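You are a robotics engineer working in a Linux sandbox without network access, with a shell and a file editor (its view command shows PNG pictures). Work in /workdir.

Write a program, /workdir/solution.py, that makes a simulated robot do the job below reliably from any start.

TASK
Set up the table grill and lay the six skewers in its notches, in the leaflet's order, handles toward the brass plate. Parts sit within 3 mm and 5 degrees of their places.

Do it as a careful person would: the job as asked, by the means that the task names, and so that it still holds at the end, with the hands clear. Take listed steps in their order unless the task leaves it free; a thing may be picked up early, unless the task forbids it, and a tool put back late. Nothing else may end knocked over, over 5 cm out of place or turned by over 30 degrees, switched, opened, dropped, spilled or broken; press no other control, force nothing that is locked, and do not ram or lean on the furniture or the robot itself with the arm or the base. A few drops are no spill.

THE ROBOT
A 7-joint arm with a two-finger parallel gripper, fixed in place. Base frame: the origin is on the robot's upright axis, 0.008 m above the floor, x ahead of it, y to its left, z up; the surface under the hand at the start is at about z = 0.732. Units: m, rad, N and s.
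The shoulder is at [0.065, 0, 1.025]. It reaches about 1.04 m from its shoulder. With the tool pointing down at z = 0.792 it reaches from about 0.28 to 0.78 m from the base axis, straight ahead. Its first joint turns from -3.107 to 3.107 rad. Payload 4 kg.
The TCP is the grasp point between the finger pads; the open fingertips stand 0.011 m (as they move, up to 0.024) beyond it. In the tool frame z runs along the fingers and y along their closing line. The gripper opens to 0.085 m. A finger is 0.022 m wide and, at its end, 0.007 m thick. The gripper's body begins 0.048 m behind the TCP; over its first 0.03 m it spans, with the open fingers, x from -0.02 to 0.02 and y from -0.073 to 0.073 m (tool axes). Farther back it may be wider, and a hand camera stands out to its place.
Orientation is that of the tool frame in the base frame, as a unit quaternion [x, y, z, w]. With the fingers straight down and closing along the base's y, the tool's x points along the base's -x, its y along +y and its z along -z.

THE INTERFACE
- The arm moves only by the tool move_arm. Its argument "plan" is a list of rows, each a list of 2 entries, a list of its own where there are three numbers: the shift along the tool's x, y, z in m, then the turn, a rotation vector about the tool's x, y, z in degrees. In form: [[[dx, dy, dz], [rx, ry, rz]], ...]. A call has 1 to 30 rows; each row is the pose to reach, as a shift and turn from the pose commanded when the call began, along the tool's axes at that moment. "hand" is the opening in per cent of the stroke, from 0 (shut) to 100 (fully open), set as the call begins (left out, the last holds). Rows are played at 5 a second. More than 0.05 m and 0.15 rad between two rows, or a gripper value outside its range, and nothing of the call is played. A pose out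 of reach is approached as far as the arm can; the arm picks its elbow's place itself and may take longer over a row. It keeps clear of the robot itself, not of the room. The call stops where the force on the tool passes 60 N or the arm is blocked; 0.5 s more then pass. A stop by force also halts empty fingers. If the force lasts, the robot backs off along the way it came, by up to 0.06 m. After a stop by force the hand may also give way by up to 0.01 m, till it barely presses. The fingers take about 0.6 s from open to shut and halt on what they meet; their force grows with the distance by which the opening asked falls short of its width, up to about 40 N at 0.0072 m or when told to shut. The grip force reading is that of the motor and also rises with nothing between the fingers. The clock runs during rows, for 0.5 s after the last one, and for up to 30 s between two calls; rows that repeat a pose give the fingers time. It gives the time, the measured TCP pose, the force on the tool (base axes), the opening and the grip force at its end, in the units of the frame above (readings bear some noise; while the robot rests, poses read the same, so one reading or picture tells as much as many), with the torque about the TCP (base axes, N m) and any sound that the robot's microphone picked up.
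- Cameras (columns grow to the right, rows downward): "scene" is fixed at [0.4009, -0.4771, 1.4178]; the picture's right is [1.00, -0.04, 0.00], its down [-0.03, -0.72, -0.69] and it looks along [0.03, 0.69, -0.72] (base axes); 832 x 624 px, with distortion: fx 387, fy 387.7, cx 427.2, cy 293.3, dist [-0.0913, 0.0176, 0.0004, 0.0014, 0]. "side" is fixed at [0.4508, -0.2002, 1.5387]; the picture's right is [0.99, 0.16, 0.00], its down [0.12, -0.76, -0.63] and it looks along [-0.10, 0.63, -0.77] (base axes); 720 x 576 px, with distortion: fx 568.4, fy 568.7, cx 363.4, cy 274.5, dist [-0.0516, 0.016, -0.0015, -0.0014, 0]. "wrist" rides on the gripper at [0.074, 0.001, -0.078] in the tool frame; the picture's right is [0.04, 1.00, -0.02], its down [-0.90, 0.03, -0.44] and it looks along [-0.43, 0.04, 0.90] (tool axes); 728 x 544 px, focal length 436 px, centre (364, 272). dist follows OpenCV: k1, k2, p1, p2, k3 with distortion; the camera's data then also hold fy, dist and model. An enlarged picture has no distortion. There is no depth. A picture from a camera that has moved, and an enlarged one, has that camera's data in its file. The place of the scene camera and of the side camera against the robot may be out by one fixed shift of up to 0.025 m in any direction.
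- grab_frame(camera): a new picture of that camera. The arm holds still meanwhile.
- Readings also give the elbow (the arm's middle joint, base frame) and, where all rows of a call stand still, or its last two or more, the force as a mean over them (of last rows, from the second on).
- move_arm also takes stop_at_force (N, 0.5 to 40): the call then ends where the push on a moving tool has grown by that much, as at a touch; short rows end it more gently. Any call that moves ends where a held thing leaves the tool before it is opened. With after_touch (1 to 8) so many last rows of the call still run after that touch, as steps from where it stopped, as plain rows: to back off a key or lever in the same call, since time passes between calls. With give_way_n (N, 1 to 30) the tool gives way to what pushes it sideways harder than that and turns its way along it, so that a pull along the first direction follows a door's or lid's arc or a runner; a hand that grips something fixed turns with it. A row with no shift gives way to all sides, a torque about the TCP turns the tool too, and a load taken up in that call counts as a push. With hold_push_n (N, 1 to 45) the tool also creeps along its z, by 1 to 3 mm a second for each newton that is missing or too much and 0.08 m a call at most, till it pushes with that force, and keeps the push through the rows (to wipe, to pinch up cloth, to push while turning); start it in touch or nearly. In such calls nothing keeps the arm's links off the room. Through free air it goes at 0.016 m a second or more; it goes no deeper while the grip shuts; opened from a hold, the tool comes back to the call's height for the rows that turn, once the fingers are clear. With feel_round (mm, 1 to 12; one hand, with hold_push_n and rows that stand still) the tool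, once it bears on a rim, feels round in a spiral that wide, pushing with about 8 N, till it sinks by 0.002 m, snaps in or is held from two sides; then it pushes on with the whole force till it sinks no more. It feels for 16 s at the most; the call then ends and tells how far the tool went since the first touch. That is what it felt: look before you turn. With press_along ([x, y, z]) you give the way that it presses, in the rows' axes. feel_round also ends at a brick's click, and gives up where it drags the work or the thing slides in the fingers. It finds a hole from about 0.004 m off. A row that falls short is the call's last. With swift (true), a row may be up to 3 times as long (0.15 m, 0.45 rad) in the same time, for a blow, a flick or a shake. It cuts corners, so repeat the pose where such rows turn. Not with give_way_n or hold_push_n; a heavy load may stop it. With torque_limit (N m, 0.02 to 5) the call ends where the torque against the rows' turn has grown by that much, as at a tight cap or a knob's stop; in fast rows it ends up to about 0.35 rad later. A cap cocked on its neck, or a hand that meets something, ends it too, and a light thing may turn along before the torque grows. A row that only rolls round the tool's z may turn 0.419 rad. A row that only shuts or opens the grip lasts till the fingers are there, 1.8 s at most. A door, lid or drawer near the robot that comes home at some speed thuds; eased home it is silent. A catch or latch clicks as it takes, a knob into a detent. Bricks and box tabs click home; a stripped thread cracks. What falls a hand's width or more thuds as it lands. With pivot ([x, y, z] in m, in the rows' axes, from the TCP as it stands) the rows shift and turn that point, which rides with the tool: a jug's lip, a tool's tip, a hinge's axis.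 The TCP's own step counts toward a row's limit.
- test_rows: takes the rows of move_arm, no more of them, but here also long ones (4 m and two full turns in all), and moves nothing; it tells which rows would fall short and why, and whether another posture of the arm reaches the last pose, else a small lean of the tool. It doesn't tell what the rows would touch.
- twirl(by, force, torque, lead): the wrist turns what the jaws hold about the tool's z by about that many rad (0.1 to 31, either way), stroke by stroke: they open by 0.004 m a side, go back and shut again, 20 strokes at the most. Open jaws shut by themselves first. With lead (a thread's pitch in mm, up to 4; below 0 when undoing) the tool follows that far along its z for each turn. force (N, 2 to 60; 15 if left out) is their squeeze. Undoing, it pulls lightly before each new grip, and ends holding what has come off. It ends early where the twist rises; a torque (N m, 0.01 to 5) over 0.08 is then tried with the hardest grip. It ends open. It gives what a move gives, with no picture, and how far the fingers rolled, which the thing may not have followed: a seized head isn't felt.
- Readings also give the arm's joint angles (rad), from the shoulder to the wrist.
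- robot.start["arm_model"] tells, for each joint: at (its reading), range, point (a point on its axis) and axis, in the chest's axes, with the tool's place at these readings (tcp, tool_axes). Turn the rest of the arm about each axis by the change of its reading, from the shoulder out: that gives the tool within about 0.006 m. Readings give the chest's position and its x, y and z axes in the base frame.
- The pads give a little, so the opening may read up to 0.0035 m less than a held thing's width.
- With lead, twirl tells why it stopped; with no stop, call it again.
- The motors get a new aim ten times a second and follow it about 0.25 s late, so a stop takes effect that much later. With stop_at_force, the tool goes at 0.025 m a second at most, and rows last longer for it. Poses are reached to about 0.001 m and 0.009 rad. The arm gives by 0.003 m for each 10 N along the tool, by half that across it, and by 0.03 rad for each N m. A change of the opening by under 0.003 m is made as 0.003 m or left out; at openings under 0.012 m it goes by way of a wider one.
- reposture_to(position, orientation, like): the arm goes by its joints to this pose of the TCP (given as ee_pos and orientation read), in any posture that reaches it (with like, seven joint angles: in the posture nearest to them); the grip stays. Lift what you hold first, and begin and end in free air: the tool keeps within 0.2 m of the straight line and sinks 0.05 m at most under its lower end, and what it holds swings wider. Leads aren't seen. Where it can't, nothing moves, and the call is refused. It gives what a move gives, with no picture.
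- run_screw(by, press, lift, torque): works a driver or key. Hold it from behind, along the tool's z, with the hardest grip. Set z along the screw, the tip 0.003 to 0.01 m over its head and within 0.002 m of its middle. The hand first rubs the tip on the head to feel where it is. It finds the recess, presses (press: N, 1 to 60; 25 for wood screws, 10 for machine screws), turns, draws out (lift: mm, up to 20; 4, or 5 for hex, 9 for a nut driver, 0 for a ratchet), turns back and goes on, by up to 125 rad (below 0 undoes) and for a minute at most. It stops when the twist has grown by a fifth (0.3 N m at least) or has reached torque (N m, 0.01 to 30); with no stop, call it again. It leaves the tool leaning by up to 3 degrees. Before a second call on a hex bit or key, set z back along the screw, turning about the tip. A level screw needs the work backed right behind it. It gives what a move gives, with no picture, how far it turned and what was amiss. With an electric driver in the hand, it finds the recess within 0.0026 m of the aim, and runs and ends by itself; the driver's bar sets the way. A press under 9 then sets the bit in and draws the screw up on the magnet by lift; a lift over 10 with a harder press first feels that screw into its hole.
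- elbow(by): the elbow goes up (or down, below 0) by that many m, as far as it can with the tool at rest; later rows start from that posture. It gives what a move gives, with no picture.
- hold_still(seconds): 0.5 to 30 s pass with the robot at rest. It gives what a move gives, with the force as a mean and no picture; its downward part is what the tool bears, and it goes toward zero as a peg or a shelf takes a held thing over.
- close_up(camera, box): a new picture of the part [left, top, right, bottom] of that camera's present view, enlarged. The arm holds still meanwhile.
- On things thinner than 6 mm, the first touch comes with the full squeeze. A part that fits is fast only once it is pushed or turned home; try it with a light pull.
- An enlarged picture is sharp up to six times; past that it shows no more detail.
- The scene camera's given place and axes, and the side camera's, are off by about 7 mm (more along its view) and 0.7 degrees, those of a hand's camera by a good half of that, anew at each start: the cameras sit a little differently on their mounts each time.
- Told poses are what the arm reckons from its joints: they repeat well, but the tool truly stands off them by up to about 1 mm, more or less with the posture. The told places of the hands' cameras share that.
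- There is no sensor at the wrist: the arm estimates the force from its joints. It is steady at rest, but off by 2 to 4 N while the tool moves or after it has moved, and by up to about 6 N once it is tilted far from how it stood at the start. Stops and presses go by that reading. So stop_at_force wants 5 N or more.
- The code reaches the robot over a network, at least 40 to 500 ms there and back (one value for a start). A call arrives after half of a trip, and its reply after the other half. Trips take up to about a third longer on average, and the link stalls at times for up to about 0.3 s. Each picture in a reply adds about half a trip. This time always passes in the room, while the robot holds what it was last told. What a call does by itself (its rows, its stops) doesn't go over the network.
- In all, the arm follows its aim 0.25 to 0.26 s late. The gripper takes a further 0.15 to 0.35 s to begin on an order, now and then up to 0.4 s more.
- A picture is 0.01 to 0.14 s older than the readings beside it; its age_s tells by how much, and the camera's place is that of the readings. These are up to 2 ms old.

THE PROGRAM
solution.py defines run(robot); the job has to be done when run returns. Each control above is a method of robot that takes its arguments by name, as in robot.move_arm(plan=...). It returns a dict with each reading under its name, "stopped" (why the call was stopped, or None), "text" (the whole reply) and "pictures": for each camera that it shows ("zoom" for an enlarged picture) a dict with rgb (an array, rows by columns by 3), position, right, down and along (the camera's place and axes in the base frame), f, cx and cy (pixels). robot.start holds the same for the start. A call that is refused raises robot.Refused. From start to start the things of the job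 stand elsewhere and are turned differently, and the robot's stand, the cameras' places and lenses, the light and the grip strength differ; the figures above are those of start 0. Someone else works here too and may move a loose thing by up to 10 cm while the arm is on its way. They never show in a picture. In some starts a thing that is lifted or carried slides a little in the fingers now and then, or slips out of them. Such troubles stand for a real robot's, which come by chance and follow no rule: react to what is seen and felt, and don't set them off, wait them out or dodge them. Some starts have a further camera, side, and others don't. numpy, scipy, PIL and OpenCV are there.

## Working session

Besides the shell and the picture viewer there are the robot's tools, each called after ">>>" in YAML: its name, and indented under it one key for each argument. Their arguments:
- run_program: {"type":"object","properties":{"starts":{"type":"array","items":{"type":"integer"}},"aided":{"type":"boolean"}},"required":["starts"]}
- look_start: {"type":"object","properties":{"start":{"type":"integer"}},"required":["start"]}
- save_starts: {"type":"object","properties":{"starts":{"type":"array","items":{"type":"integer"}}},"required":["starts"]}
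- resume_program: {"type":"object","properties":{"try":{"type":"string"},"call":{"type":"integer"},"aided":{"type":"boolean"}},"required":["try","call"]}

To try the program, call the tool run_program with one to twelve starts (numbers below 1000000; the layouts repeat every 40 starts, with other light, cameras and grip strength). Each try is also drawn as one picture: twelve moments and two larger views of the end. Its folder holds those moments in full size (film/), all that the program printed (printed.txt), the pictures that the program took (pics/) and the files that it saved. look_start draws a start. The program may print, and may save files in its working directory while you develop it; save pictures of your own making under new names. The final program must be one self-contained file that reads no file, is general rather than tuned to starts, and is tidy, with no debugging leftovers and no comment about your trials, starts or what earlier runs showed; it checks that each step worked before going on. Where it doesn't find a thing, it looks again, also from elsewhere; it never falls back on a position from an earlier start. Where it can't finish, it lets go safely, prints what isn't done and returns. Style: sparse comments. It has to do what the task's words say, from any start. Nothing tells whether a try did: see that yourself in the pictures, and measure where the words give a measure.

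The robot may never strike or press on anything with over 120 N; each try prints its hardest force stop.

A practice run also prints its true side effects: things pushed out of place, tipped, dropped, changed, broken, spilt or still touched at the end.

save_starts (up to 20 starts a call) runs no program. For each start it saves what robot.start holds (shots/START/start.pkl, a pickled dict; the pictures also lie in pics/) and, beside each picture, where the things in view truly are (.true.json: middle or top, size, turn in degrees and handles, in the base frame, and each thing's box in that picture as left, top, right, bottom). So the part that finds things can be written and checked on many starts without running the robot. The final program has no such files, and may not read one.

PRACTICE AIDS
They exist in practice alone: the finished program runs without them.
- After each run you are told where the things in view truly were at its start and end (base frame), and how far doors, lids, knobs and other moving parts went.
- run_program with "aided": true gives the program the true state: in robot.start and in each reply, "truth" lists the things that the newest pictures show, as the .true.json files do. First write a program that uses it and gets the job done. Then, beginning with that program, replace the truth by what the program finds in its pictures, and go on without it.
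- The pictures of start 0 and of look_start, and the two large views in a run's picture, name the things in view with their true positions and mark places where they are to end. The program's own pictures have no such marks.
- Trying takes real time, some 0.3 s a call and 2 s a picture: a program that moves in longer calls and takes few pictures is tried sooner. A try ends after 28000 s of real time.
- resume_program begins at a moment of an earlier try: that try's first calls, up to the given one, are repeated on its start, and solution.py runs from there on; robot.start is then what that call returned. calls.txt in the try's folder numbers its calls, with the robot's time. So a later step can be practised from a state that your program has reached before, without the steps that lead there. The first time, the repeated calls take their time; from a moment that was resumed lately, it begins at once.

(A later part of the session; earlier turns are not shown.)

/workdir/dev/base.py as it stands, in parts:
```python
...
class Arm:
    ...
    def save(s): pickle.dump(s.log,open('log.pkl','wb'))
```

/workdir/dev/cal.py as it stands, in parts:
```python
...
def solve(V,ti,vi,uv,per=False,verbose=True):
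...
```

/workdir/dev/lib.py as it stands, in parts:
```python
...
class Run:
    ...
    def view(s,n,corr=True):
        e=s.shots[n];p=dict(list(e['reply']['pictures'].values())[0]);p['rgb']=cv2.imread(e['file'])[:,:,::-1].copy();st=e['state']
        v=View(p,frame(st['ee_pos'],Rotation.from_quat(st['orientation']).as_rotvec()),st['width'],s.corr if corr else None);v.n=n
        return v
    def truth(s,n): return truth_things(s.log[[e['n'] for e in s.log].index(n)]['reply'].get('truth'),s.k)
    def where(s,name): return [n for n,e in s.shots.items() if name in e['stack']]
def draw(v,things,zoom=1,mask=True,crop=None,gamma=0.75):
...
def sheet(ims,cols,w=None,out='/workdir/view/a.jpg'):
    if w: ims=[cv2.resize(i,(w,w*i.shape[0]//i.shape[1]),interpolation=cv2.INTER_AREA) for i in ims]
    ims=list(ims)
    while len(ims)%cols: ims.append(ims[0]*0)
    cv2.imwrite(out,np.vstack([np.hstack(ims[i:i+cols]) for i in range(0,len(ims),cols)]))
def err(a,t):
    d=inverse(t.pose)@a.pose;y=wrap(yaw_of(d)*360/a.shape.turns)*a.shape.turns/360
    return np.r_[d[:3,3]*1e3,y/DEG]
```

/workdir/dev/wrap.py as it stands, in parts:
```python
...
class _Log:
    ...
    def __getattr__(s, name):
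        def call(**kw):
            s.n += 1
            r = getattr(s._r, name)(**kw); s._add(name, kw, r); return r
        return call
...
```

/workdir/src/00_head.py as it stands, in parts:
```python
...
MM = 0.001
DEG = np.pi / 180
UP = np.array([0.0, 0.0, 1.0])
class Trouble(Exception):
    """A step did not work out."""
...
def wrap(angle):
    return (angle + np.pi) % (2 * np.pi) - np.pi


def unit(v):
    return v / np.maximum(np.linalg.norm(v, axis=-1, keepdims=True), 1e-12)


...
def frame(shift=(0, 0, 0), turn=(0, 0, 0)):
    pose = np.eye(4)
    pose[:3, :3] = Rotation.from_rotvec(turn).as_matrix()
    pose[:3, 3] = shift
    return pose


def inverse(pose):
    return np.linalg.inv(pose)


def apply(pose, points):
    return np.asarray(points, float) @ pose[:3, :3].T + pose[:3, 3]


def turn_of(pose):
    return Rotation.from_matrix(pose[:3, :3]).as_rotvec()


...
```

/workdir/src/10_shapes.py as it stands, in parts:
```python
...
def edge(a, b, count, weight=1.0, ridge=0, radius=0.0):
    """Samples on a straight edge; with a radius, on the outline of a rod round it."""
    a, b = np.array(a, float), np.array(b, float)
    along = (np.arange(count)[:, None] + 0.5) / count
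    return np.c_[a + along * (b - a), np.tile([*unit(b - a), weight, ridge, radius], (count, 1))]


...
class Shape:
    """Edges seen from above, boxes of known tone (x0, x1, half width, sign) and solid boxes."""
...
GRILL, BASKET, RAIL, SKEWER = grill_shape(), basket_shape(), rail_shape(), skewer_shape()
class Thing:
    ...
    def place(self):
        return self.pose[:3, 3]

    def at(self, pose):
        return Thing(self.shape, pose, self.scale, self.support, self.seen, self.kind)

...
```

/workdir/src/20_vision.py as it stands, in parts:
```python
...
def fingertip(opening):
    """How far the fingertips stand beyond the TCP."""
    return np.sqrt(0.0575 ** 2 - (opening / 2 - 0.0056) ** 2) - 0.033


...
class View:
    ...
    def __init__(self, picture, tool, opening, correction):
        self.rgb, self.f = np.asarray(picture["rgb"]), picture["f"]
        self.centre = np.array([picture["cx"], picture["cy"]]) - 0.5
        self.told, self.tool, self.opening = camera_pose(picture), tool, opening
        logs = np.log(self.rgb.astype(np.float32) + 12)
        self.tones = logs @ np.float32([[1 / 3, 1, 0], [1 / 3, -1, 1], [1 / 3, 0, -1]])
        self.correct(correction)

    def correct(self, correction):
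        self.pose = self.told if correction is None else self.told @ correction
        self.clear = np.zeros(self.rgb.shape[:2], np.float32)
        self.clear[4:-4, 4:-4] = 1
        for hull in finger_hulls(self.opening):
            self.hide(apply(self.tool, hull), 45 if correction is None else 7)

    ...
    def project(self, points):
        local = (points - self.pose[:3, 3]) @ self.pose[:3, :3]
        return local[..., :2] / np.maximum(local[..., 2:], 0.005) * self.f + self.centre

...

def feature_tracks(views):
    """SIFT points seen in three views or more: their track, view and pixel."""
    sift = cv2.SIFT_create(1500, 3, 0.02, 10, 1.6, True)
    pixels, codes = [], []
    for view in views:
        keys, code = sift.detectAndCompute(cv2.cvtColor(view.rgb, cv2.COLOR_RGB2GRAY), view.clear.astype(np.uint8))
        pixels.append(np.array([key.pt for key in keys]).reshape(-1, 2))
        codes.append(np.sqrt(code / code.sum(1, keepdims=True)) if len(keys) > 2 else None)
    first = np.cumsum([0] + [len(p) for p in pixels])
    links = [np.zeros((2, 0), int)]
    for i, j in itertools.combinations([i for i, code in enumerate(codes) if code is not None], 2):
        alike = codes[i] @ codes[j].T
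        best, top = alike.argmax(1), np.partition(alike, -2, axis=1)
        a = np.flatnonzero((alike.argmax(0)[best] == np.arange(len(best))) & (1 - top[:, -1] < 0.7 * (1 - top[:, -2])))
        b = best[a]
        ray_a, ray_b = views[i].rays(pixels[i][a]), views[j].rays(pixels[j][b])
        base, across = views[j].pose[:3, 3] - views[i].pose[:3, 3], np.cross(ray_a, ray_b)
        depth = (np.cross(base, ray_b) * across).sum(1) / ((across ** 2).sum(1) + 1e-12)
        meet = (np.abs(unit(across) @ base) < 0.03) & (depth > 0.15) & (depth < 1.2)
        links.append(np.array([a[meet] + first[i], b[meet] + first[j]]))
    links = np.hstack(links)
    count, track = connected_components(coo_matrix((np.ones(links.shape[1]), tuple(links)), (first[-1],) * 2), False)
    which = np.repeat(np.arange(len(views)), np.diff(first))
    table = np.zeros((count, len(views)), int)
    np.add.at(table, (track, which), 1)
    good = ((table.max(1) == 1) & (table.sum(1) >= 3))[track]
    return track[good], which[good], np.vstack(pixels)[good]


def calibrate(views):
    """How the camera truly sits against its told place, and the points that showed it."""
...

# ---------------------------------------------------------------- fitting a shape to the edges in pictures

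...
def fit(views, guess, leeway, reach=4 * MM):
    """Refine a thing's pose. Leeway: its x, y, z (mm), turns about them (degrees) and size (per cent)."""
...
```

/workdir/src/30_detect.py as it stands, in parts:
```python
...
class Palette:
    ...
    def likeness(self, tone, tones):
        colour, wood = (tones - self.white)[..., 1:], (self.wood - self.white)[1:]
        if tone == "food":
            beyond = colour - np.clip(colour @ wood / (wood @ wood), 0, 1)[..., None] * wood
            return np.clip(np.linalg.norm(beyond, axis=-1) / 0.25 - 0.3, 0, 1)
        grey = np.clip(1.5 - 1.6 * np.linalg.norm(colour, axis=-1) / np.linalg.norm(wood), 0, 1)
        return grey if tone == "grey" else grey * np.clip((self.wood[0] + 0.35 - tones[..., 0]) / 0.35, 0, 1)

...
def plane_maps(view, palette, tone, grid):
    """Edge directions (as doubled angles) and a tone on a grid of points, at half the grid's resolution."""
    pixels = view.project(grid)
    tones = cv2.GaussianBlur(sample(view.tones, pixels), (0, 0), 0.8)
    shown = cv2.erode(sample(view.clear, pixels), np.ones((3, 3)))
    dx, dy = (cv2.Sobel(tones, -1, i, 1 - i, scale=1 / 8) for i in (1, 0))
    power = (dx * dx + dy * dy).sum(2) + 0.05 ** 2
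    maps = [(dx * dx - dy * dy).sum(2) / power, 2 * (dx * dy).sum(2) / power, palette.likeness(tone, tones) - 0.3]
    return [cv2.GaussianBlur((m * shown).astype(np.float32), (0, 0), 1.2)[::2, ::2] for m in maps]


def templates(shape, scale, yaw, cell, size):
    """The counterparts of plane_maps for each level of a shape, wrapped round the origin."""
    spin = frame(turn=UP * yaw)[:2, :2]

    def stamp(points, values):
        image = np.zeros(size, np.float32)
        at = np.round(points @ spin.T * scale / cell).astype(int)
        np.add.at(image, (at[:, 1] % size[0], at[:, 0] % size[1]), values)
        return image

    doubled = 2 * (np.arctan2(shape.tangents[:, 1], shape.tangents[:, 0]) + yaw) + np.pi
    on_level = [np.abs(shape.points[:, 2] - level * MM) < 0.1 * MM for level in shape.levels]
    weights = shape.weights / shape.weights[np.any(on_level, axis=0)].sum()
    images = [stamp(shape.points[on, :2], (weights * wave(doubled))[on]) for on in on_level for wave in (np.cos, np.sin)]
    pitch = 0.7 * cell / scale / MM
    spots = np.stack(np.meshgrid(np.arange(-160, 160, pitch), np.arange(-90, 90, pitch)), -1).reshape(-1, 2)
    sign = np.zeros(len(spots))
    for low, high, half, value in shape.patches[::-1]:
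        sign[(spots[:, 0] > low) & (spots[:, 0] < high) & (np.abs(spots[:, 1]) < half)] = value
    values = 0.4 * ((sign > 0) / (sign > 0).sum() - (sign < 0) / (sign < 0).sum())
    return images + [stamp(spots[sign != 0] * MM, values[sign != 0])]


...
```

>>> run_program:
  starts: [6,8,9,14,22,37]
  aided: true

```text
start 6: the program ran to its end; ended at 56 s after 27 calls; force stops 0; side effects: none; picture: runs/005_start6/film.png
truly, at the start (base frame, m): table grill middle [0.646, 0.078, 0.784], turned 83.0 degrees; charcoal basket middle [0.433, 0.337, 0.766], turned -82.0 degrees; charcoal basket middle [0.449, -0.232, 0.766], turned 116.0 degrees; notched rail middle [0.482, 0.127, 0.755], turned -93.0 degrees; notched rail middle [0.415, 0.06, 0.755], turned -82.0 degrees; mince skewer middle [0.632, 0.326, 0.757], turned -66.0 degrees; chicken skewer middle [0.643, -0.275, 0.757], turned -100.0 degrees; pepper skewer middle [0.622, 0.407, 0.757], turned 100.0 degrees; mince skewer middle [0.661, -0.224, 0.757], turned -91.0 degrees; chicken skewer middle [0.686, -0.188, 0.757], turned -89.0 degrees; pepper skewer middle [0.636, 0.375, 0.757], turned -80.0 degrees; oblong plate middle [0.668, -0.227, 0.746], turned -100.0 degrees
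truly, at the end (base frame, m): table grill middle [0.646, 0.078, 0.784], turned 83.0 degrees; charcoal basket middle [0.433, 0.337, 0.766], turned -82.0 degrees; charcoal basket middle [0.449, -0.232, 0.766], turned 116.0 degrees; notched rail middle [0.482, 0.127, 0.755], turned -93.0 degrees; notched rail middle [0.415, 0.06, 0.755], turned -82.0 degrees; mince skewer middle [0.632, 0.326, 0.757], turned -66.0 degrees; chicken skewer middle [0.643, -0.275, 0.757], turned -100.0 degrees; pepper skewer middle [0.622, 0.407, 0.757], turned 100.0 degrees; mince skewer middle [0.661, -0.224, 0.757], turned -91.0 degrees; chicken skewer middle [0.686, -0.188, 0.757], turned -89.0 degrees; pepper skewer middle [0.636, 0.375, 0.757], turned -80.0 degrees; oblong plate middle [0.631, 0.359, 0.746], turned -80.0 degrees; grill leaflet middle [0.913, 0.163, 0.875], turned -85.0 degrees
[-0.023, 0.143, 0.077, 1.349, -0.012, 1.302, 0.017] 7.8
[0.599, 0.674, -0.047, 1.367, 0.044, 0.756, -0.031]
real 30 s, cpu 0 s

start 8: the program ran to its end; ended at 57 s after 27 calls; force stops 0; side effects: none; picture: runs/005_start8/film.png
truly, at the start (base frame, m): table grill middle [0.569, -0.035, 0.786], turned -61.0 degrees; charcoal basket middle [0.335, 0.147, 0.768], turned -78.0 degrees; charcoal basket middle [0.419, -0.354, 0.768], turned -91.0 degrees; notched rail middle [0.337, -0.082, 0.757], turned 88.0 degrees; notched rail middle [0.407, -0.036, 0.757], turned -96.0 degrees; mince skewer middle [0.481, 0.263, 0.759], turned -82.0 degrees; chicken skewer middle [0.6, -0.314, 0.759], turned -83.0 degrees; pepper skewer middle [0.568, -0.257, 0.759], turned 102.0 degrees; mince skewer middle [0.489, 0.324, 0.759], turned 95.0 degrees; chicken skewer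 middle [0.522, 0.207, 0.759], turned 82.0 degrees; pepper skewer middle [0.594, -0.353, 0.759], turned 93.0 degrees; oblong plate middle [0.6, -0.294, 0.748], turned -71.0 degrees
truly, at the end (base frame, m): table grill middle [0.569, -0.035, 0.786], turned -61.0 degrees; charcoal basket middle [0.335, 0.147, 0.768], turned -78.0 degrees; charcoal basket middle [0.419, -0.354, 0.768], turned -91.0 degrees; notched rail middle [0.337, -0.082, 0.757], turned 88.0 degrees; notched rail middle [0.407, -0.036, 0.757], turned -96.0 degrees; mince skewer middle [0.481, 0.263, 0.759], turned -82.0 degrees; chicken skewer middle [0.6, -0.314, 0.759], turned -83.0 degrees; pepper skewer middle [0.568, -0.257, 0.759], turned 102.0 degrees; mince skewer middle [0.489, 0.324, 0.759], turned 95.0 degrees; chicken skewer middle [0.522, 0.207, 0.759], turned 82.0 degrees; pepper skewer middle [0.594, -0.353, 0.759], turned 93.0 degrees; oblong plate middle [0.6, -0.294, 0.748], turned -71.0 degrees; crescent pastry middle [0.583, -0.509, 0.76], turned -80.0 degrees; round biscuit middle [0.513, -0.54, 0.759], turned -65.0 degrees; long blue dish middle [0.513, -0.54, 0.749], turned -65.0 degrees; grill leaflet middle [0.803, 0.005, 0.878], turned -86.0 degrees
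[-0.386, 0.145, 0.016, 1.349, -0.007, 1.299, 0.009] 8.3
[-0.103, 0.438, 0.524, 1.829, -0.426, 0.613, 0.389]
real 30 s, cpu 0 s

start 9: the program ran to its end; ended at 61 s after 27 calls; force stops 0; side effects: none; picture: runs/005_start9/film.png
truly, at the start (base frame, m): table grill middle [0.555, 0.146, 0.786], turned 60.0 degrees; charcoal basket middle [0.335, 0.41, 0.769], turned 94.0 degrees; charcoal basket middle [0.361, -0.214, 0.769], turned -72.0 degrees; notched rail middle [0.302, 0.206, 0.758], turned -83.0 degrees; notched rail middle [0.389, 0.097, 0.758], turned -103.0 degrees; mince skewer middle [0.518, 0.392, 0.76], turned 88.0 degrees; chicken skewer middle [0.528, -0.123, 0.76], turned 108.0 degrees; pepper skewer middle [0.495, 0.435, 0.76], turned 97.0 degrees; mince skewer middle [0.556, -0.153, 0.76], turned 108.0 degrees; chicken skewer middle [0.517, 0.488, 0.76], turned 90.0 degrees; pepper skewer middle [0.521, -0.071, 0.76], turned -66.0 degrees; oblong plate middle [0.518, 0.432, 0.749], turned -85.0 degrees
truly, at the end (base frame, m): table grill middle [0.555, 0.146, 0.786], turned 60.0 degrees; charcoal basket middle [0.335, 0.41, 0.769], turned 94.0 degrees; charcoal basket middle [0.361, -0.214, 0.769], turned -72.0 degrees; notched rail middle [0.302, 0.206, 0.758], turned -83.0 degrees; notched rail middle [0.389, 0.097, 0.758], turned -103.0 degrees; mince skewer middle [0.518, 0.392, 0.76], turned 88.0 degrees; chicken skewer middle [0.528, -0.123, 0.76], turned 108.0 degrees; pepper skewer middle [0.495, 0.435, 0.76], turned 97.0 degrees; mince skewer middle [0.556, -0.153, 0.76], turned 108.0 degrees; chicken skewer middle [0.517, 0.488, 0.76], turned 90.0 degrees; pepper skewer middle [0.521,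 -0.071, 0.76], turned -66.0 degrees; oblong plate middle [0.518, 0.432, 0.749], turned -85.0 degrees; grill leaflet middle [0.796, 0.268, 0.878], turned -83.0 degrees
[0.785, 0.147, 0.005, 1.346, -0.002, 1.302, 0.002] 7.6
[1.166, 0.541, 0.59, 1.707, -0.524, 0.677, 0.454]
real 31 s, cpu 0 s

start 14: the program crashed; ended at 1 s after 3 calls; force stops 0; side effects: none; picture: runs/005_start14/film.png
truly, at the start (base frame, m): table grill middle [0.403, 0.607, 0.781], turned -62.0 degrees; charcoal basket middle [0.082, 0.579, 0.762], turned -44.0 degrees; charcoal basket middle [0.465, 0.264, 0.762], turned -34.0 degrees; notched rail middle [0.24, 0.425, 0.75], turned -55.0 degrees; notched rail middle [0.264, 0.498, 0.75], turned -46.0 degrees; mince skewer middle [0.615, 0.418, 0.752], turned -7.0 degrees; chicken skewer middle [0.548, 0.417, 0.752], turned -6.0 degrees; pepper skewer middle [0.104, 0.771, 0.752], turned 146.0 degrees; mince skewer middle [0.156, 0.752, 0.752], turned 134.0 degrees; chicken skewer middle [0.659, 0.433, 0.752], turned 179.0 degrees; pepper skewer middle [0.172, 0.71, 0.752], turned 131.0 degrees
truly, at the end (base frame, m): table grill middle [0.403, 0.607, 0.781], turned -62.0 degrees; charcoal basket middle [0.082, 0.579, 0.762], turned -44.0 degrees; charcoal basket middle [0.465, 0.264, 0.762], turned -34.0 degrees; notched rail middle [0.24, 0.425, 0.75], turned -55.0 degrees; notched rail middle [0.264, 0.498, 0.75], turned -46.0 degrees; mince skewer middle [0.615, 0.418, 0.752], turned -7.0 degrees; chicken skewer middle [0.548, 0.417, 0.752], turned -6.0 degrees; pepper skewer middle [0.104, 0.771, 0.752], turned 146.0 degrees; mince skewer middle [0.156, 0.752, 0.752], turned 134.0 degrees;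 chicken skewer middle [0.659, 0.433, 0.752], turned 179.0 degrees; pepper skewer middle [0.172, 0.71, 0.752], turned 131.0 degrees
real 0 s, cpu 0 s
Traceback (most recent call last):
  File "solution.py", line 669, in run
    try: _run(_L)
         ~~~~^^^^
  File "solution.py", line 625, in run
    arm.unfold();print(arm.joints,arm.reply['clock'])
    ~~~~~~~~~~^^
  File "solution.py", line 619, in unfold
    raise Trouble("the arm found no way into its working posture")
<run_path>.Trouble: the arm found no way into its working posture

start 22: the program ran to its end; ended at 53 s after 27 calls; force stops 0; side effects: none; picture: runs/005_start22/film.png
truly, at the start (base frame, m): table grill middle [0.469, 0.221, 0.784], turned -39.0 degrees; charcoal basket middle [0.222, 0.32, 0.767], turned -63.0 degrees; charcoal basket middle [0.521, -0.152, 0.767], turned -59.0 degrees; notched rail middle [0.414, 0.135, 0.756], turned -48.0 degrees; notched rail middle [0.318, 0.107, 0.756], turned -64.0 degrees; mince skewer middle [0.382, 0.447, 0.757], turned 119.0 degrees; chicken skewer middle [0.335, 0.507, 0.757], turned 124.0 degrees; pepper skewer middle [0.389, 0.406, 0.757], turned -60.0 degrees; mince skewer middle [0.632, 0.006, 0.757], turned 127.0 degrees; chicken skewer middle [0.667, -0.044, 0.757], turned -43.0 degrees; pepper skewer middle [0.715, -0.066, 0.757], turned -56.0 degrees; oblong plate middle [0.683, -0.034, 0.747], turned -60.0 degrees; triangle pastry middle [0.615, -0.291, 0.757], turned -58.0 degrees; round biscuit middle [0.687, -0.266, 0.759], turned -70.0 degrees; long blue dish middle [0.687, -0.266, 0.748], turned -70.0 degrees
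truly, at the end (base frame, m): table grill middle [0.469, 0.221, 0.784], turned -39.0 degrees; charcoal basket middle [0.222, 0.32, 0.767], turned -63.0 degrees; charcoal basket middle [0.521, -0.152, 0.767], turned -59.0 degrees; notched rail middle [0.414, 0.135, 0.756], turned -48.0 degrees; notched rail middle [0.318, 0.107, 0.756], turned -64.0 degrees; mince skewer middle [0.382, 0.447, 0.757], turned 119.0 degrees; chicken skewer middle [0.335, 0.507, 0.757], turned 124.0 degrees; pepper skewer middle [0.389, 0.406, 0.757], turned -60.0 degrees; mince skewer middle [0.632, 0.006, 0.757], turned 127.0 degrees; chicken skewer middle [0.667, -0.044, 0.757], turned -43.0 degrees; pepper skewer middle [0.715, -0.066, 0.757], turned -56.0 degrees; oblong plate middle [0.356, 0.457, 0.747], turned -60.0 degrees; grill leaflet middle [0.716, 0.374, 0.876], turned -60.0 degrees
[-0.026, 0.143, 0.058, 1.351, -0.007, 1.299, 0.009] 7.9
[0.988, 0.326, 0.141, 1.974, -0.117, 0.497, 0.117]
real 29 s, cpu 0 s

start 37: the program ran to its end; ended at 57 s after 27 calls; force stops 0; side effects: none; picture: runs/005_start37/film.png
truly, at the start (base frame, m): table grill middle [0.435, 0.396, 0.777], turned -27.0 degrees; charcoal basket middle [0.091, 0.39, 0.758], turned 47.0 degrees; charcoal basket middle [0.475, 0.074, 0.758], turned -53.0 degrees; notched rail middle [0.278, 0.232, 0.746], turned 140.0 degrees; notched rail middle [0.352, 0.279, 0.746], turned -22.0 degrees; mince skewer middle [0.654, 0.188, 0.747], turned -36.0 degrees; chicken skewer middle [0.68, 0.165, 0.747], turned 141.0 degrees; pepper skewer middle [0.202, 0.558, 0.747], turned -22.0 degrees; mince skewer middle [0.148, 0.593, 0.747], turned 151.0 degrees; chicken skewer middle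 [0.62, 0.209, 0.747], turned 137.0 degrees; pepper skewer middle [0.241, 0.541, 0.747], turned 156.0 degrees
truly, at the end (base frame, m): table grill middle [0.435, 0.396, 0.777], turned -27.0 degrees; charcoal basket middle [0.091, 0.39, 0.758], turned 47.0 degrees; charcoal basket middle [0.475, 0.074, 0.758], turned -53.0 degrees; notched rail middle [0.278, 0.232, 0.746], turned 140.0 degrees; notched rail middle [0.352, 0.279, 0.746], turned -22.0 degrees; mince skewer middle [0.654, 0.188, 0.747], turned -36.0 degrees; chicken skewer middle [0.68, 0.165, 0.747], turned 141.0 degrees; pepper skewer middle [0.202, 0.558, 0.747], turned -22.0 degrees; mince skewer middle [0.148, 0.593, 0.747], turned 151.0 degrees; chicken skewer middle [0.62, 0.209, 0.747], turned 137.0 degrees; pepper skewer middle [0.241, 0.541, 0.747], turned 156.0 degrees; oblong plate middle [0.206, 0.569, 0.736], turned -28.0 degrees; grill leaflet middle [0.62, 0.553, 0.866], turned -39.0 degrees
[0.028, 0.143, 0.038, 1.349, -0.014, 1.302, 0.012] 8.0
[1.326, 0.443, -0.012, 1.826, 0.026, 0.525, -0.038]
real 31 s, cpu 0 s
```

```bash
cd /workdir && python3 - <<'E'
import re
p='src/30_detect.py';s=open(p).read()
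s=s.replace('''    maps = [(dx * dx - dy * dy).sum(2) / power, 2 * (dx * dy).sum(2) / power, palette.likeness(tone, tones) - 0.3]
    return [cv2.GaussianBlur((m * shown).astype(np.float32), (0, 0), 1.2)[::2, ::2] for m in maps]
''','''    maps = [(dx * dx - dy * dy).sum(2) / power * shown, 2 * (dx * dy).sum(2) / power * shown]
    maps = [m - 0.7 * cv2.blur(m, (21, 21)) for m in maps] + [(palette.likeness(tone, tones) - 0.3) * shown]
    return [cv2.GaussianBlur(m.astype(np.float32), (0, 0), 1.2)[::2, ::2] for m in maps]
''')
s=s.replace('''    images = [stamp(shape.points[on, :2], (weights * wave(doubled))[on]) for on in on_level for wave in (np.cos, np.sin)]
''','''    outline = (shape.points + np.cross(shape.tangents, UP) * shape.radius[:, None])[:, :2]
    images = [stamp(outline[on], (weights * wave(doubled))[on]) for on in on_level for wave in (np.cos, np.sin)]
''')
open(p,'w').write(s)
p='dev/wrap.py';s=open(p).read()
s=s.replace('''            r = getattr(s._r, name)(**kw); s._add''','''            try: r = getattr(s._r, name)(**kw)
            except s.Refused as e: print('  [%d] REFUSED' % s.n, name, e); raise
            s._add''')
open(p,'w').write(s)
E
cat > dev/t_cal.py <<'E'
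exec(open('dev/lib.py').read())
ims=[]
for d in sorted(glob.glob('runs/005_*')):
    r=Run(d)
    if not r.shots: continue
    V=[r.view(n,False) for n in r.where('survey')+r.where('calib')]
    t=time.time();C,P=calibrate(V);np.save(d+'/corr.npy',C);t=time.time()-t
    for v in V:v.correct(C)
    g=[t for t in r.truth(0) if t.shape is GRILL][0]
    f=fit(V[3:],g,(10,10,10,0,0,3,5))
    f2=fit(V[5:7]+V[1:2],f,(10,10,0,0,0,3,5))
    print(d,len(P),(C[:3,3]*1e3).round(2),(turn_of(C)/DEG).round(2),'%.1fs'%t,err(f,g).round(2),'k',round(f.scale,4),round(f2.scale,4),round(r.k,4),round(f.support,2))
    print('   per view',*[err(fit([v],f,(5,5,0,0,0,3,0),2e-3),f)[[0,1,3]].round(2) for v in V[1:2]+V[3:]])
    if d[-2:] in('t9','22'): ims+=[draw(v,[f]) for v in V[1:2]+V[3:6]+V[7:]]
sheet(ims,4,470)
E
python3 dev/t_cal.py
```

```text
runs/005_start22 81 [ 0.01 -0.91 -2.65] [ 0.17  0.16 -0.35] 0.9s [-1.34 -0.04 -2.33  0.37] k 0.9356 0.9348 0.9267 0.85
   per view [-0.58 -0.27  0.01] [-0.06 -0.12  0.  ] [ 0.06 -0.33  0.04] [-0.4  -0.16 -0.04] [0.08 0.44 0.08] [ 0.18  0.29 -0.03] [-0.03  0.06 -0.  ]
runs/005_start37 231 [ 2.84 -2.69  6.64] [-0.18  0.03 -0.07] 1.0s [-0.09  0.95 -2.89  0.19] k 1.0131 1.0124 1.0067 0.81
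   per view [ 0.08  0.37 -0.02] [ 0.12  0.06 -0.01] [-0.14 -0.26  0.04] [ 0.12 -0.04  0.  ] [-0.22  0.38 -0.08] [-0.05  0.1  -0.04] [ 0.23 -0.03  0.01]
runs/005_start6 62 [ 1.04  1.64 -1.38] [ 0.24 -0.44 -0.03] 0.8s [ 0.67 -0.48 -2.56  0.23] k 0.9487 0.9484 0.9433 0.85
   per view [ 0.26  0.16 -0.05] [ 0.19 -0.12 -0.03] [-0.26 -0.09  0.04] [ 0.13 -0.21 -0.03] [-0.02 -0.05 -0.  ] [ 0.02  0.35 -0.07] [-0.14  0.47  0.  ]
runs/005_start8 98 [ 1.73 -0.63  9.79] [ 0.19  0.12 -0.36] 0.8s [ 0.46  0.28 -1.23 -0.46] k 0.9423 0.9425 0.9367 0.88
   per view [ 0.15 -0.11 -0.01] [ 0.17 -0.01  0.01] [-0.01  0.13 -0.07] [-0.02 -0.24  0.  ] [-0.01  0.07  0.01] [ 0.08 -0.07 -0.02] [-0.22  0.03  0.08]
runs/005_start9 257 [-1.88 -0.99 -5.09] [ 0.49 -0.15  0.03] 1.1s [-0.77 -0.15 -2.3   0.21] k 0.9302 0.93 0.9267 0.87
   per view [-0.    0.03 -0.03] [ 0.2  -0.06  0.06] [0.16 0.16 0.03] [0.01 0.06 0.01] [-0.09  0.01 -0.02] [-0.1   0.09 -0.05] [-0.2  -0.16 -0.05]
```

View /workdir/view/a.jpg

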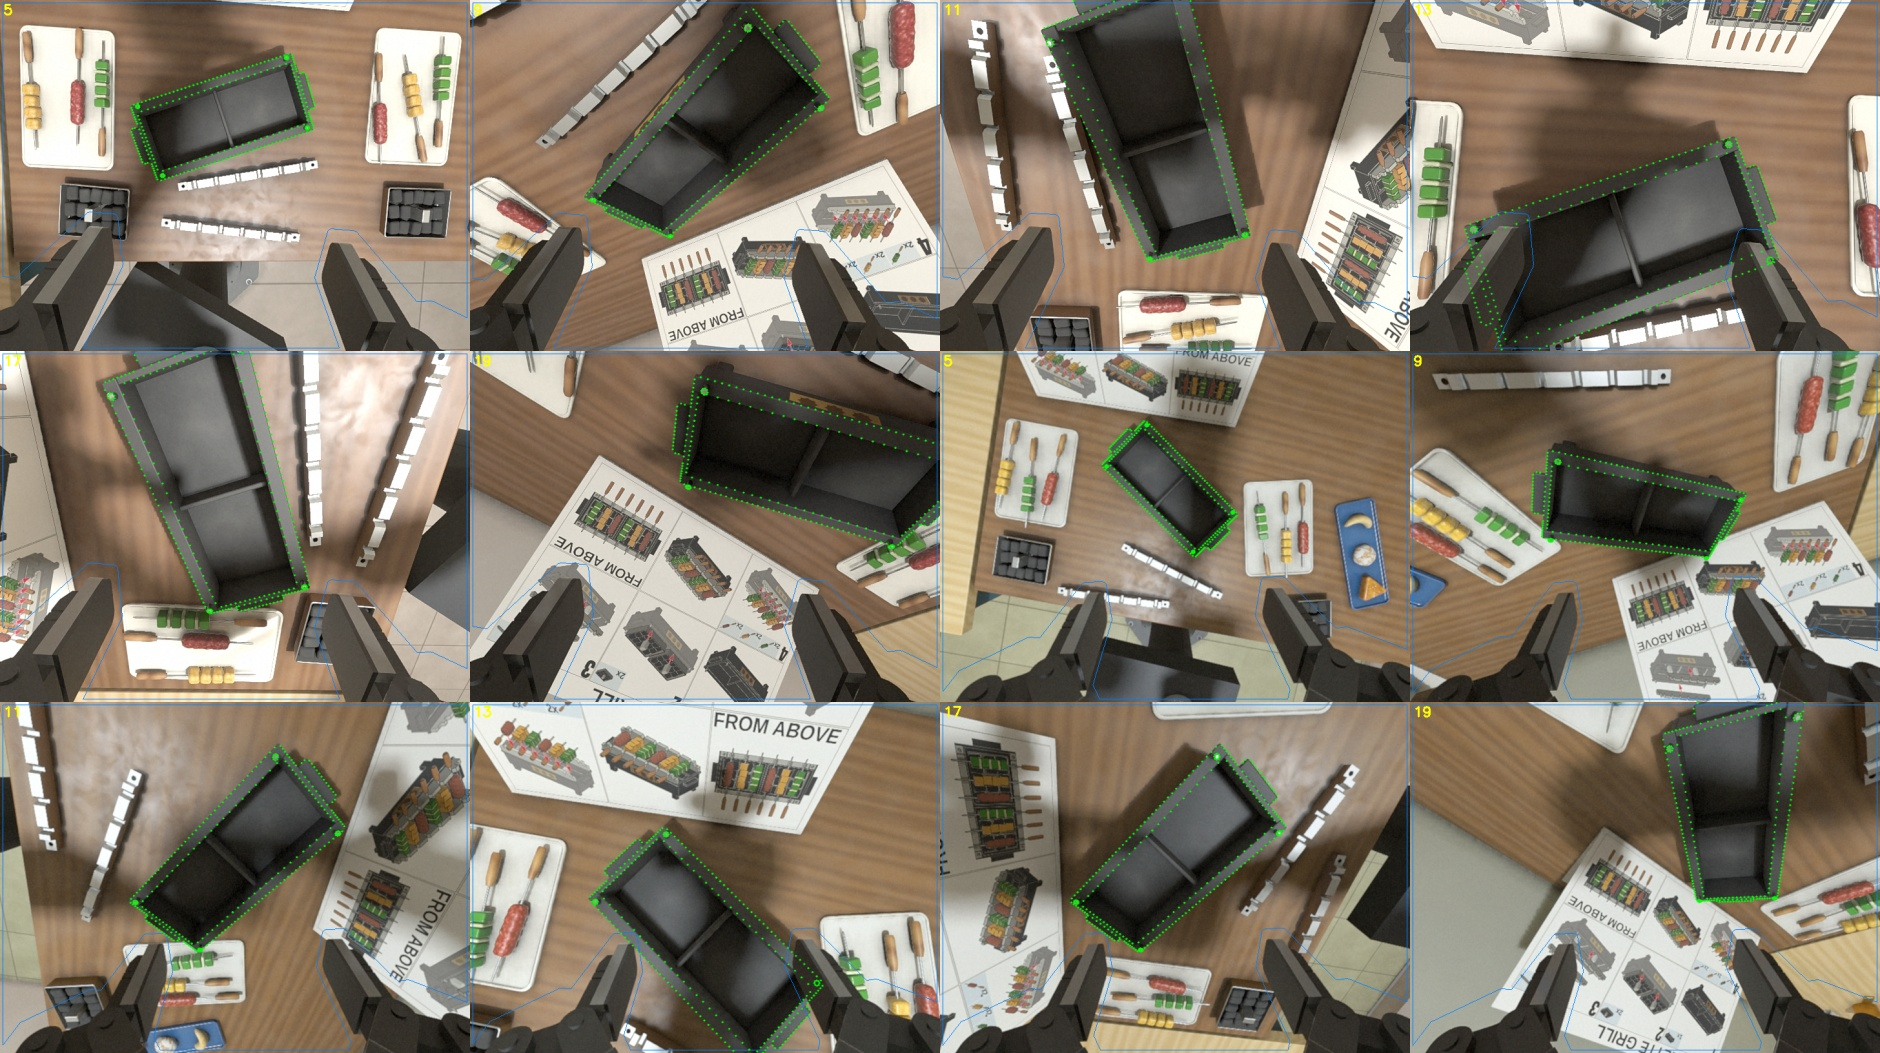

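```bash
cd /workdir && cat > dev/t_f.py <<'E'
exec(open('dev/lib.py').read())
def ba(views,free):
    track, which, pixels = feature_tracks(views)
    sl0 = (pixels - np.array([v.centre for v in views])[which]) / views[0].f
    told = np.array([v.told for v in views])
    def tri(x):
        e=np.zeros(4);e[free]=x[6:]
        slopes=sl0*(1+e[0]+e[1]*(sl0**2).sum(1,keepdims=True))+e[2:]
        cameras = (told @ frame(x[:3], x[3:6]))[which]
        axes, eye = cameras[:, :3, :3], cameras[:, :3, 3]
        ray = unit(np.einsum("nij,nj->ni", axes, np.c_[slopes, np.ones(len(slopes))]))
        weight = np.ones(len(ray))
        for _ in range(2):
            flat = (np.eye(3) - ray[:, :, None] * ray[:, None, :]) * weight[:, None, None]
            left, right = np.zeros((track.max() + 1, 3, 3)), np.zeros((track.max() + 1, 3, 1))
            np.add.at(left, track, flat);np.add.at(right, track, flat @ eye[..., None])
            points = np.linalg.solve(left + 1e-9 * np.eye(3), right)[..., 0]
            weight = 1 / ((points[track] - eye) ** 2).sum(1)
        local = np.einsum("nij,ni->nj", axes, points[track] - eye)
        return points, (local[:, :2] / local[:, 2:] - slopes) * views[0].f
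    x = np.zeros(6+len(free))
    for spread in (4.0, 1.0, 0.45, 0.35):
        kept, track = np.unique(track, return_inverse=True)
        x = least_squares(lambda x: tri(x)[1].ravel(), x, loss="cauchy", f_scale=spread,x_scale=MM, max_nfev=25).x
        points, errors = tri(x);worst = np.zeros(len(points));np.maximum.at(worst, track, np.linalg.norm(errors, axis=1))
        keep = worst[track] < 3 * spread
        track, which, sl0 = track[keep], which[keep], sl0[keep]
    return (x*1e3).round(1),np.median(np.abs(errors)).round(3)
ims=[]
for d in sorted(glob.glob('runs/005_*')):
    r=Run(d)
    if not r.shots: continue
    V=[r.view(n,False) for n in r.shots]
    print(d,*ba(V,[]),*ba(V,[0]),*ba(V,[0,1]))
    v=r.view(13)
    row=[]
    for sy in (-1,1):
        im=draw(v,[],zoom=4,mask=False,gamma=0.5)
        tip=fingertip(v.opening);h=v.opening/2
        for p in [(0.011,sy*h,tip),(-0.011,sy*h,tip),(0.011,sy*(h+0.007),tip),(0.011,sy*h,tip-0.01)]:
            cv2.circle(im,tuple(((v.project(apply(v.tool,p))+0.5)*4).astype(int)),2,(0,0,255),-1)
        u=(v.project(apply(v.tool,(0.005,sy*h,tip)))*4).astype(int);row.append(im[u[1]-150:u[1]+230,u[0]-190:u[0]+190])
    ims.append(np.vstack(row))
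sheet(ims,5)
E
python3 dev/t_f.py
```

```text
runs/005_start22 [-0.2 -0.7 -2.1  3.3  3.3 -5.3] 0.212 [-0.  -0.7 -1.   3.4  2.8 -5.   3.2] 0.199 [ 0.  -0.8 -1.   3.3  2.8 -5.   3.1  0.5] 0.207
runs/005_start37 [ 2.9 -2.7  6.6 -3.3  0.4 -1. ] 0.186 [ 2.8 -2.6  5.3 -2.7  0.4 -1.  -4.4] 0.164 [ 2.9 -2.6  5.2 -2.6  0.4 -0.9 -4.3 -0.7] 0.165
runs/005_start6 [ 0.7  1.6 -1.3  4.2 -7.3  0.3] 0.163 [ 0.7  1.6 -1.4  4.1 -7.2  0.3 -0.2] 0.164 [ 0.9  1.5 -1.   3.8 -7.5  0.2 -0.4  2.6] 0.163
runs/005_start8 [ 1.7 -0.7  9.7  3.2  2.  -6. ] 0.159 [ 1.7 -0.6  8.9  3.4  2.2 -6.3 -2.9] 0.146 [ 1.7 -0.7  9.1  3.2  2.2 -6.3 -3.1  1.1] 0.144
runs/005_start9 [-1.9 -1.  -5.1  8.4 -2.7  0.5] 0.146 [-1.9 -1.  -5.4  8.6 -2.6  0.5 -1. ] 0.146 [-1.9 -1.  -5.3  8.4 -2.7  0.5 -1.3  0.8] 0.146
```

View /workdir/view/a.jpg

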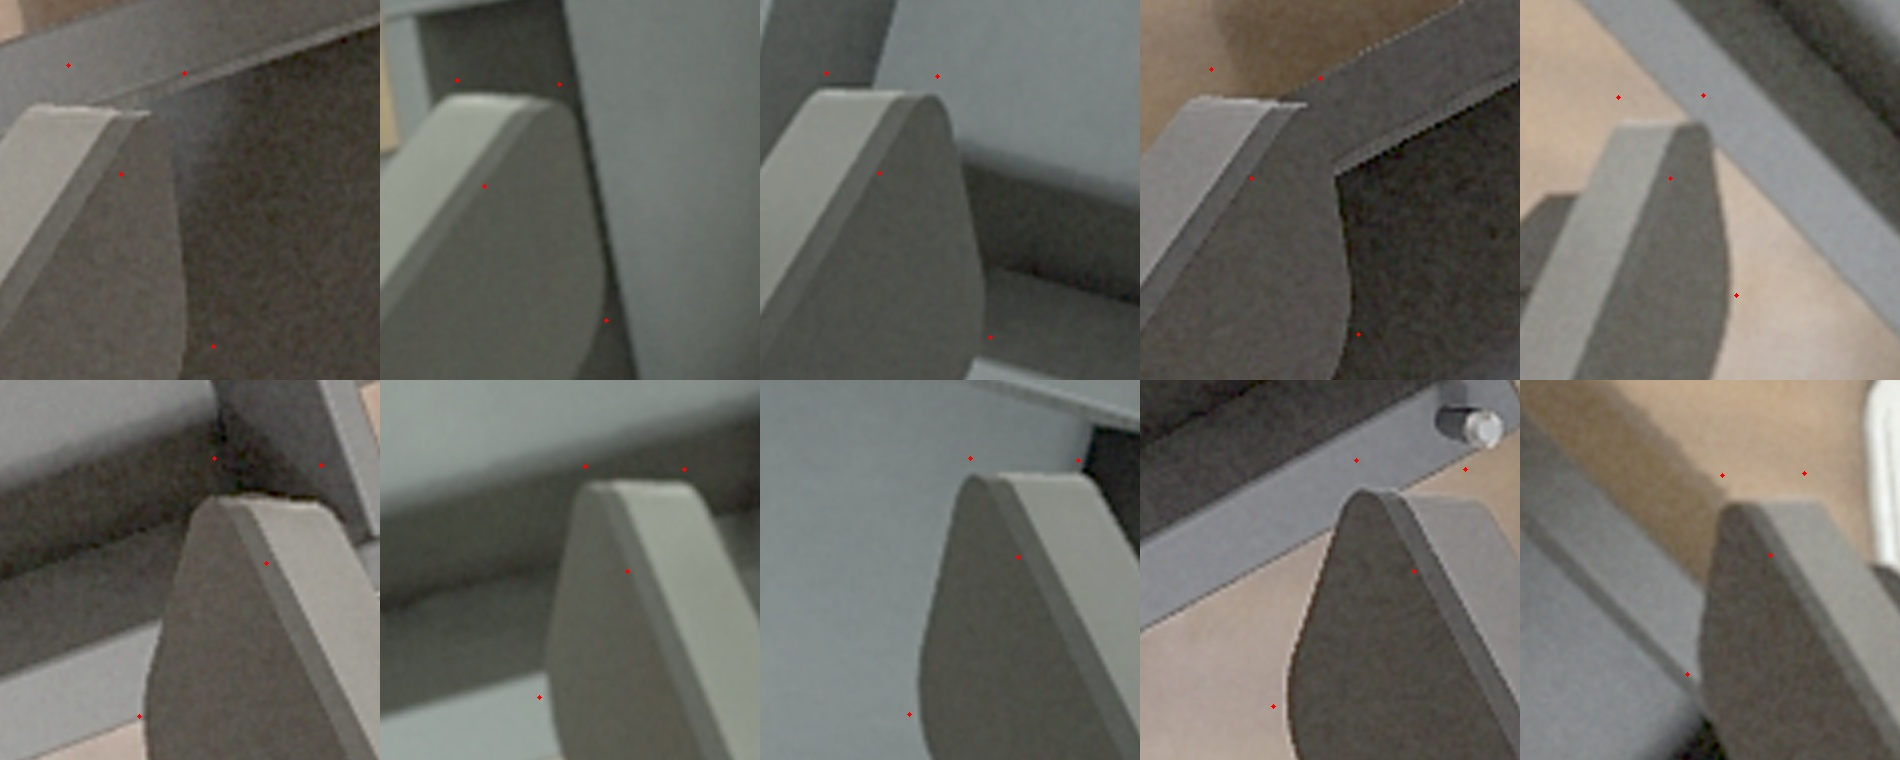

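```bash
cd /workdir && python3 - <<'E'
p='src/20_vision.py';s=open(p).read()
a=s.index('def feature_tracks');b=s.index('# ---------------------------------------------------------------- fitting')
s=s[:a]+'''def landmarks(view):
    keys, codes = cv2.SIFT_create(2000, 3, 0.015, 10, 1.6, True).detectAndCompute(
        cv2.cvtColor(view.rgb, cv2.COLOR_RGB2GRAY), view.clear.astype(np.uint8))
    if len(keys) < 3:
        return np.zeros((0, 2)), np.zeros((0, 128))
    return np.array([key.pt for key in keys]), np.sqrt(codes / codes.sum(1, keepdims=True))


def link_landmarks(views, marks, tolerance):
    """Landmarks seen in three views or more: the track, view and pixel of each sighting."""
    first = np.cumsum([0] + [len(pixels) for pixels, _ in marks])
    rays = [view.rays(pixels) for view, (pixels, _) in zip(views, marks)]
    links = [np.zeros((2, 0), int)]
    for i, j in itertools.combinations(np.flatnonzero(np.diff(first)), 2):
        base = views[j].pose[:3, 3] - views[i].pose[:3, 3]
        alike = (marks[i][1] @ marks[j][1].T) * (np.abs(unit(np.cross(base, rays[i])) @ rays[j].T) < tolerance)
        best, top = alike.argmax(1), np.partition(alike, -2, axis=1)
        a = np.flatnonzero((alike.argmax(0)[best] == np.arange(len(best))) & (top[:, -1] > 0.88)
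                           & (1 - top[:, -1] < 0.7 * (1 - top[:, -2])))
        b = best[a]
        across = np.cross(rays[i][a], rays[j][b])
        depth = (np.cross(base, rays[j][b]) * across).sum(1) / ((across ** 2).sum(1) + 1e-12)
        near = (depth > 0.15) & (depth < 1.2)
        links.append(np.array([a[near] + first[i], b[near] + first[j]]))
    links = np.hstack(links)
    count, track = connected_components(coo_matrix((np.ones(links.shape[1]), tuple(links)), (first[-1],) * 2), False)
    which = np.repeat(np.arange(len(views)), np.diff(first))
    table = np.zeros((count, len(views)), int)
    np.add.at(table, (track, which), 1)
    good = ((table.max(1) == 1) & (table.sum(1) >= 3))[track]
    return track[good], which[good], np.vstack([pixels for pixels, _ in marks])[good]


def adjust_bundle(views, track, which, pixels, correction, spreads):
    told = np.array([view.told for view in views])

    def triangulate(x):
        slopes = (pixels - views[0].centre) / (views[0].told_f * (1 + x[6]))
        cameras = (told @ frame(x[:3], x[3:6]))[which]
        axes, eye = cameras[:, :3, :3], cameras[:, :3, 3]
        ray = unit(np.einsum("nij,nj->ni", axes, np.c_[slopes, np.ones(len(slopes))]))
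        weight = np.ones(len(ray))
        for _ in range(2):
            flat = (np.eye(3) - ray[:, :, None] * ray[:, None, :]) * weight[:, None, None]
            left, right = np.zeros((track.max() + 1, 3, 3)), np.zeros((track.max() + 1, 3, 1))
            np.add.at(left, track, flat)
            np.add.at(right, track, flat @ eye[..., None])
            points = np.linalg.solve(left + 1e-9 * np.eye(3), right)[..., 0]
            weight = 1 / ((points[track] - eye) ** 2).sum(1)
        local = np.einsum("nij,ni->nj", axes, points[track] - eye)
        return points, (local[:, :2] / local[:, 2:] - slopes) * views[0].told_f

    for spread in spreads:
        kept, track = np.unique(track, return_inverse=True)
        if len(kept) < 20:
            raise Trouble("too few landmarks to calibrate the hand camera")
        correction = least_squares(lambda x: triangulate(x)[1].ravel(), correction, loss="cauchy",
                                   f_scale=spread, x_scale=MM, max_nfev=15).x
        points, errors = triangulate(correction)
        worst = np.zeros(len(points))
        np.maximum.at(worst, track, np.linalg.norm(errors, axis=1))
        keep = worst[track] < 3 * spread
        track, which, pixels = track[keep], which[keep], pixels[keep]
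    return correction, points[worst < 1]


def calibrate(views):
    """The camera's error (shift, turn, focal length) that makes all views agree, and the landmarks' places."""
    marks, correction = [landmarks(view) for view in views], np.zeros(7)
    for tolerance, spreads in ((0.08, (4, 1, 0.5)), (0.006, (0.6, 0.4, 0.4))):
        correction, points = adjust_bundle(views, *link_landmarks(views, marks, tolerance), correction, spreads)
        for view in views:
            view.correct(correction)
    return correction, points


'''+s[b:]
s=s.replace('self.rgb, self.f = np.asarray','self.rgb, self.told_f = np.asarray')
s=s.replace('''        self.pose = self.told if correction is None else self.told @ correction
''','''        error = np.zeros(7) if correction is None else correction
        self.pose, self.f = self.told @ frame(error[:3], error[3:6]), self.told_f * (1 + error[6])
''')
open(p,'w').write(s)
E
cat > dev/t_cal.py <<'E'
exec(open('dev/lib.py').read())
def fingers(V):
    v=r.view(V[3].n);v.tones=np.median([w.tones for w in V],axis=0).astype(np.float32)*0.5+0.5*np.mean([w.tones for w in V],axis=0).astype(np.float32)
    h=42.6;E=[]
    for sy in(1,-1):
        E+=[edge((-5,sy*h,11),(5,sy*h,11),10),edge((11,sy*(h+7),-8),(11,sy*(h+7),4),10),edge((9.8,sy*(h+1.5),9),(9.8,sy*(h+5.5),9),6)]
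    sh=Shape('f',np.vstack(E),(),'',[],[],0)
    f=fit([v],Thing(sh,v.tool,1),(5,5,5,0,0,0,0),2e-3)
    return ((inverse(v.tool)@f.pose)[:3,3]*1e3).round(2),round(f.support,2)
for d in sorted(glob.glob(sys.argv[1])):
    r=Run(d)
    if not r.shots: continue
    V=[r.view(n,False) for n in r.where('survey')+r.where('calib')]
    t=time.time();C,P=calibrate(V);np.save(d+'/corr.npy',C);t=time.time()-t;r.corr=C
    g=[t for t in r.truth(0) if t.shape is GRILL][0]
    f=fit(V[3:],g,(10,10,10,0,0,3,5))
    bs=[fit(V,t,(10,10,10,0,0,3,5)) for t in r.truth(0) if t.shape in (BASKET,RAIL)]
    print(d[5:],len(P),(C*1e3).round(1),'%.1fs'%t,err(f,g).round(1),'k%+.3f'%(f.scale/r.k-1),*fingers(V),[(round(float(b.place[2]-r.z)*1e3,1),round(float(b.scale/r.k-1),3)) for b in bs])
E
python3 dev/t_cal.py 'runs/005_*'
```

```text
005_start22 145 [ 0.2 -0.7 -1.4  3.5  2.3 -5.3 -2.7] 2.3s [-1.3  0.  -2.1  0.3] k+0.008 [-0. -0. -0.] 0.0 [(-0.5, 0.006), (-1.1, 0.007), (-0.0, 0.003), (0.4, 0.002)]
005_start37 484 [ 2.8 -2.7  5.2 -2.8  0.5 -0.8  4.9] 3.5s [-0.1  1.  -3.3  0.2] k+0.008 [ 0.  0. -0.] 0.0 [(-2.1, 0.005), (-1.6, 0.0), (-1.0, 0.005), (-1.1, 0.005)]
005_start6 121 [ 0.9  1.7 -1.6  4.3 -7.4 -0.7  1.3] 1.7s [ 0.7 -0.5 -2.5  0.2] k+0.005 [0. 0. 0.] 0.0 [(-1.7, 0.003), (-2.1, 0.005), (-0.5, 0.004), (-1.0, 0.003)]
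005_start8 185 [ 1.7 -0.6  8.9  3.6  2.2 -6.3  3.3] 1.4s [ 0.5  0.3 -1.5 -0.5] k+0.007 [-0.  0. -0.] 0.0 [(-0.7, 0.01), (-1.4, 0.009), (-0.2, 0.002), (-0.1, 0.002)]
005_start9 500 [-1.9 -1.  -5.5  8.5 -2.7  0.5  0.8] 3.8s [-0.8 -0.1 -2.4  0.2] k+0.004 [0. 0. 0.] 0.0 [(-1.9, 0.006), (-1.3, 0.004), (-0.9, 0.005), (-0.7, 0.004)]
```

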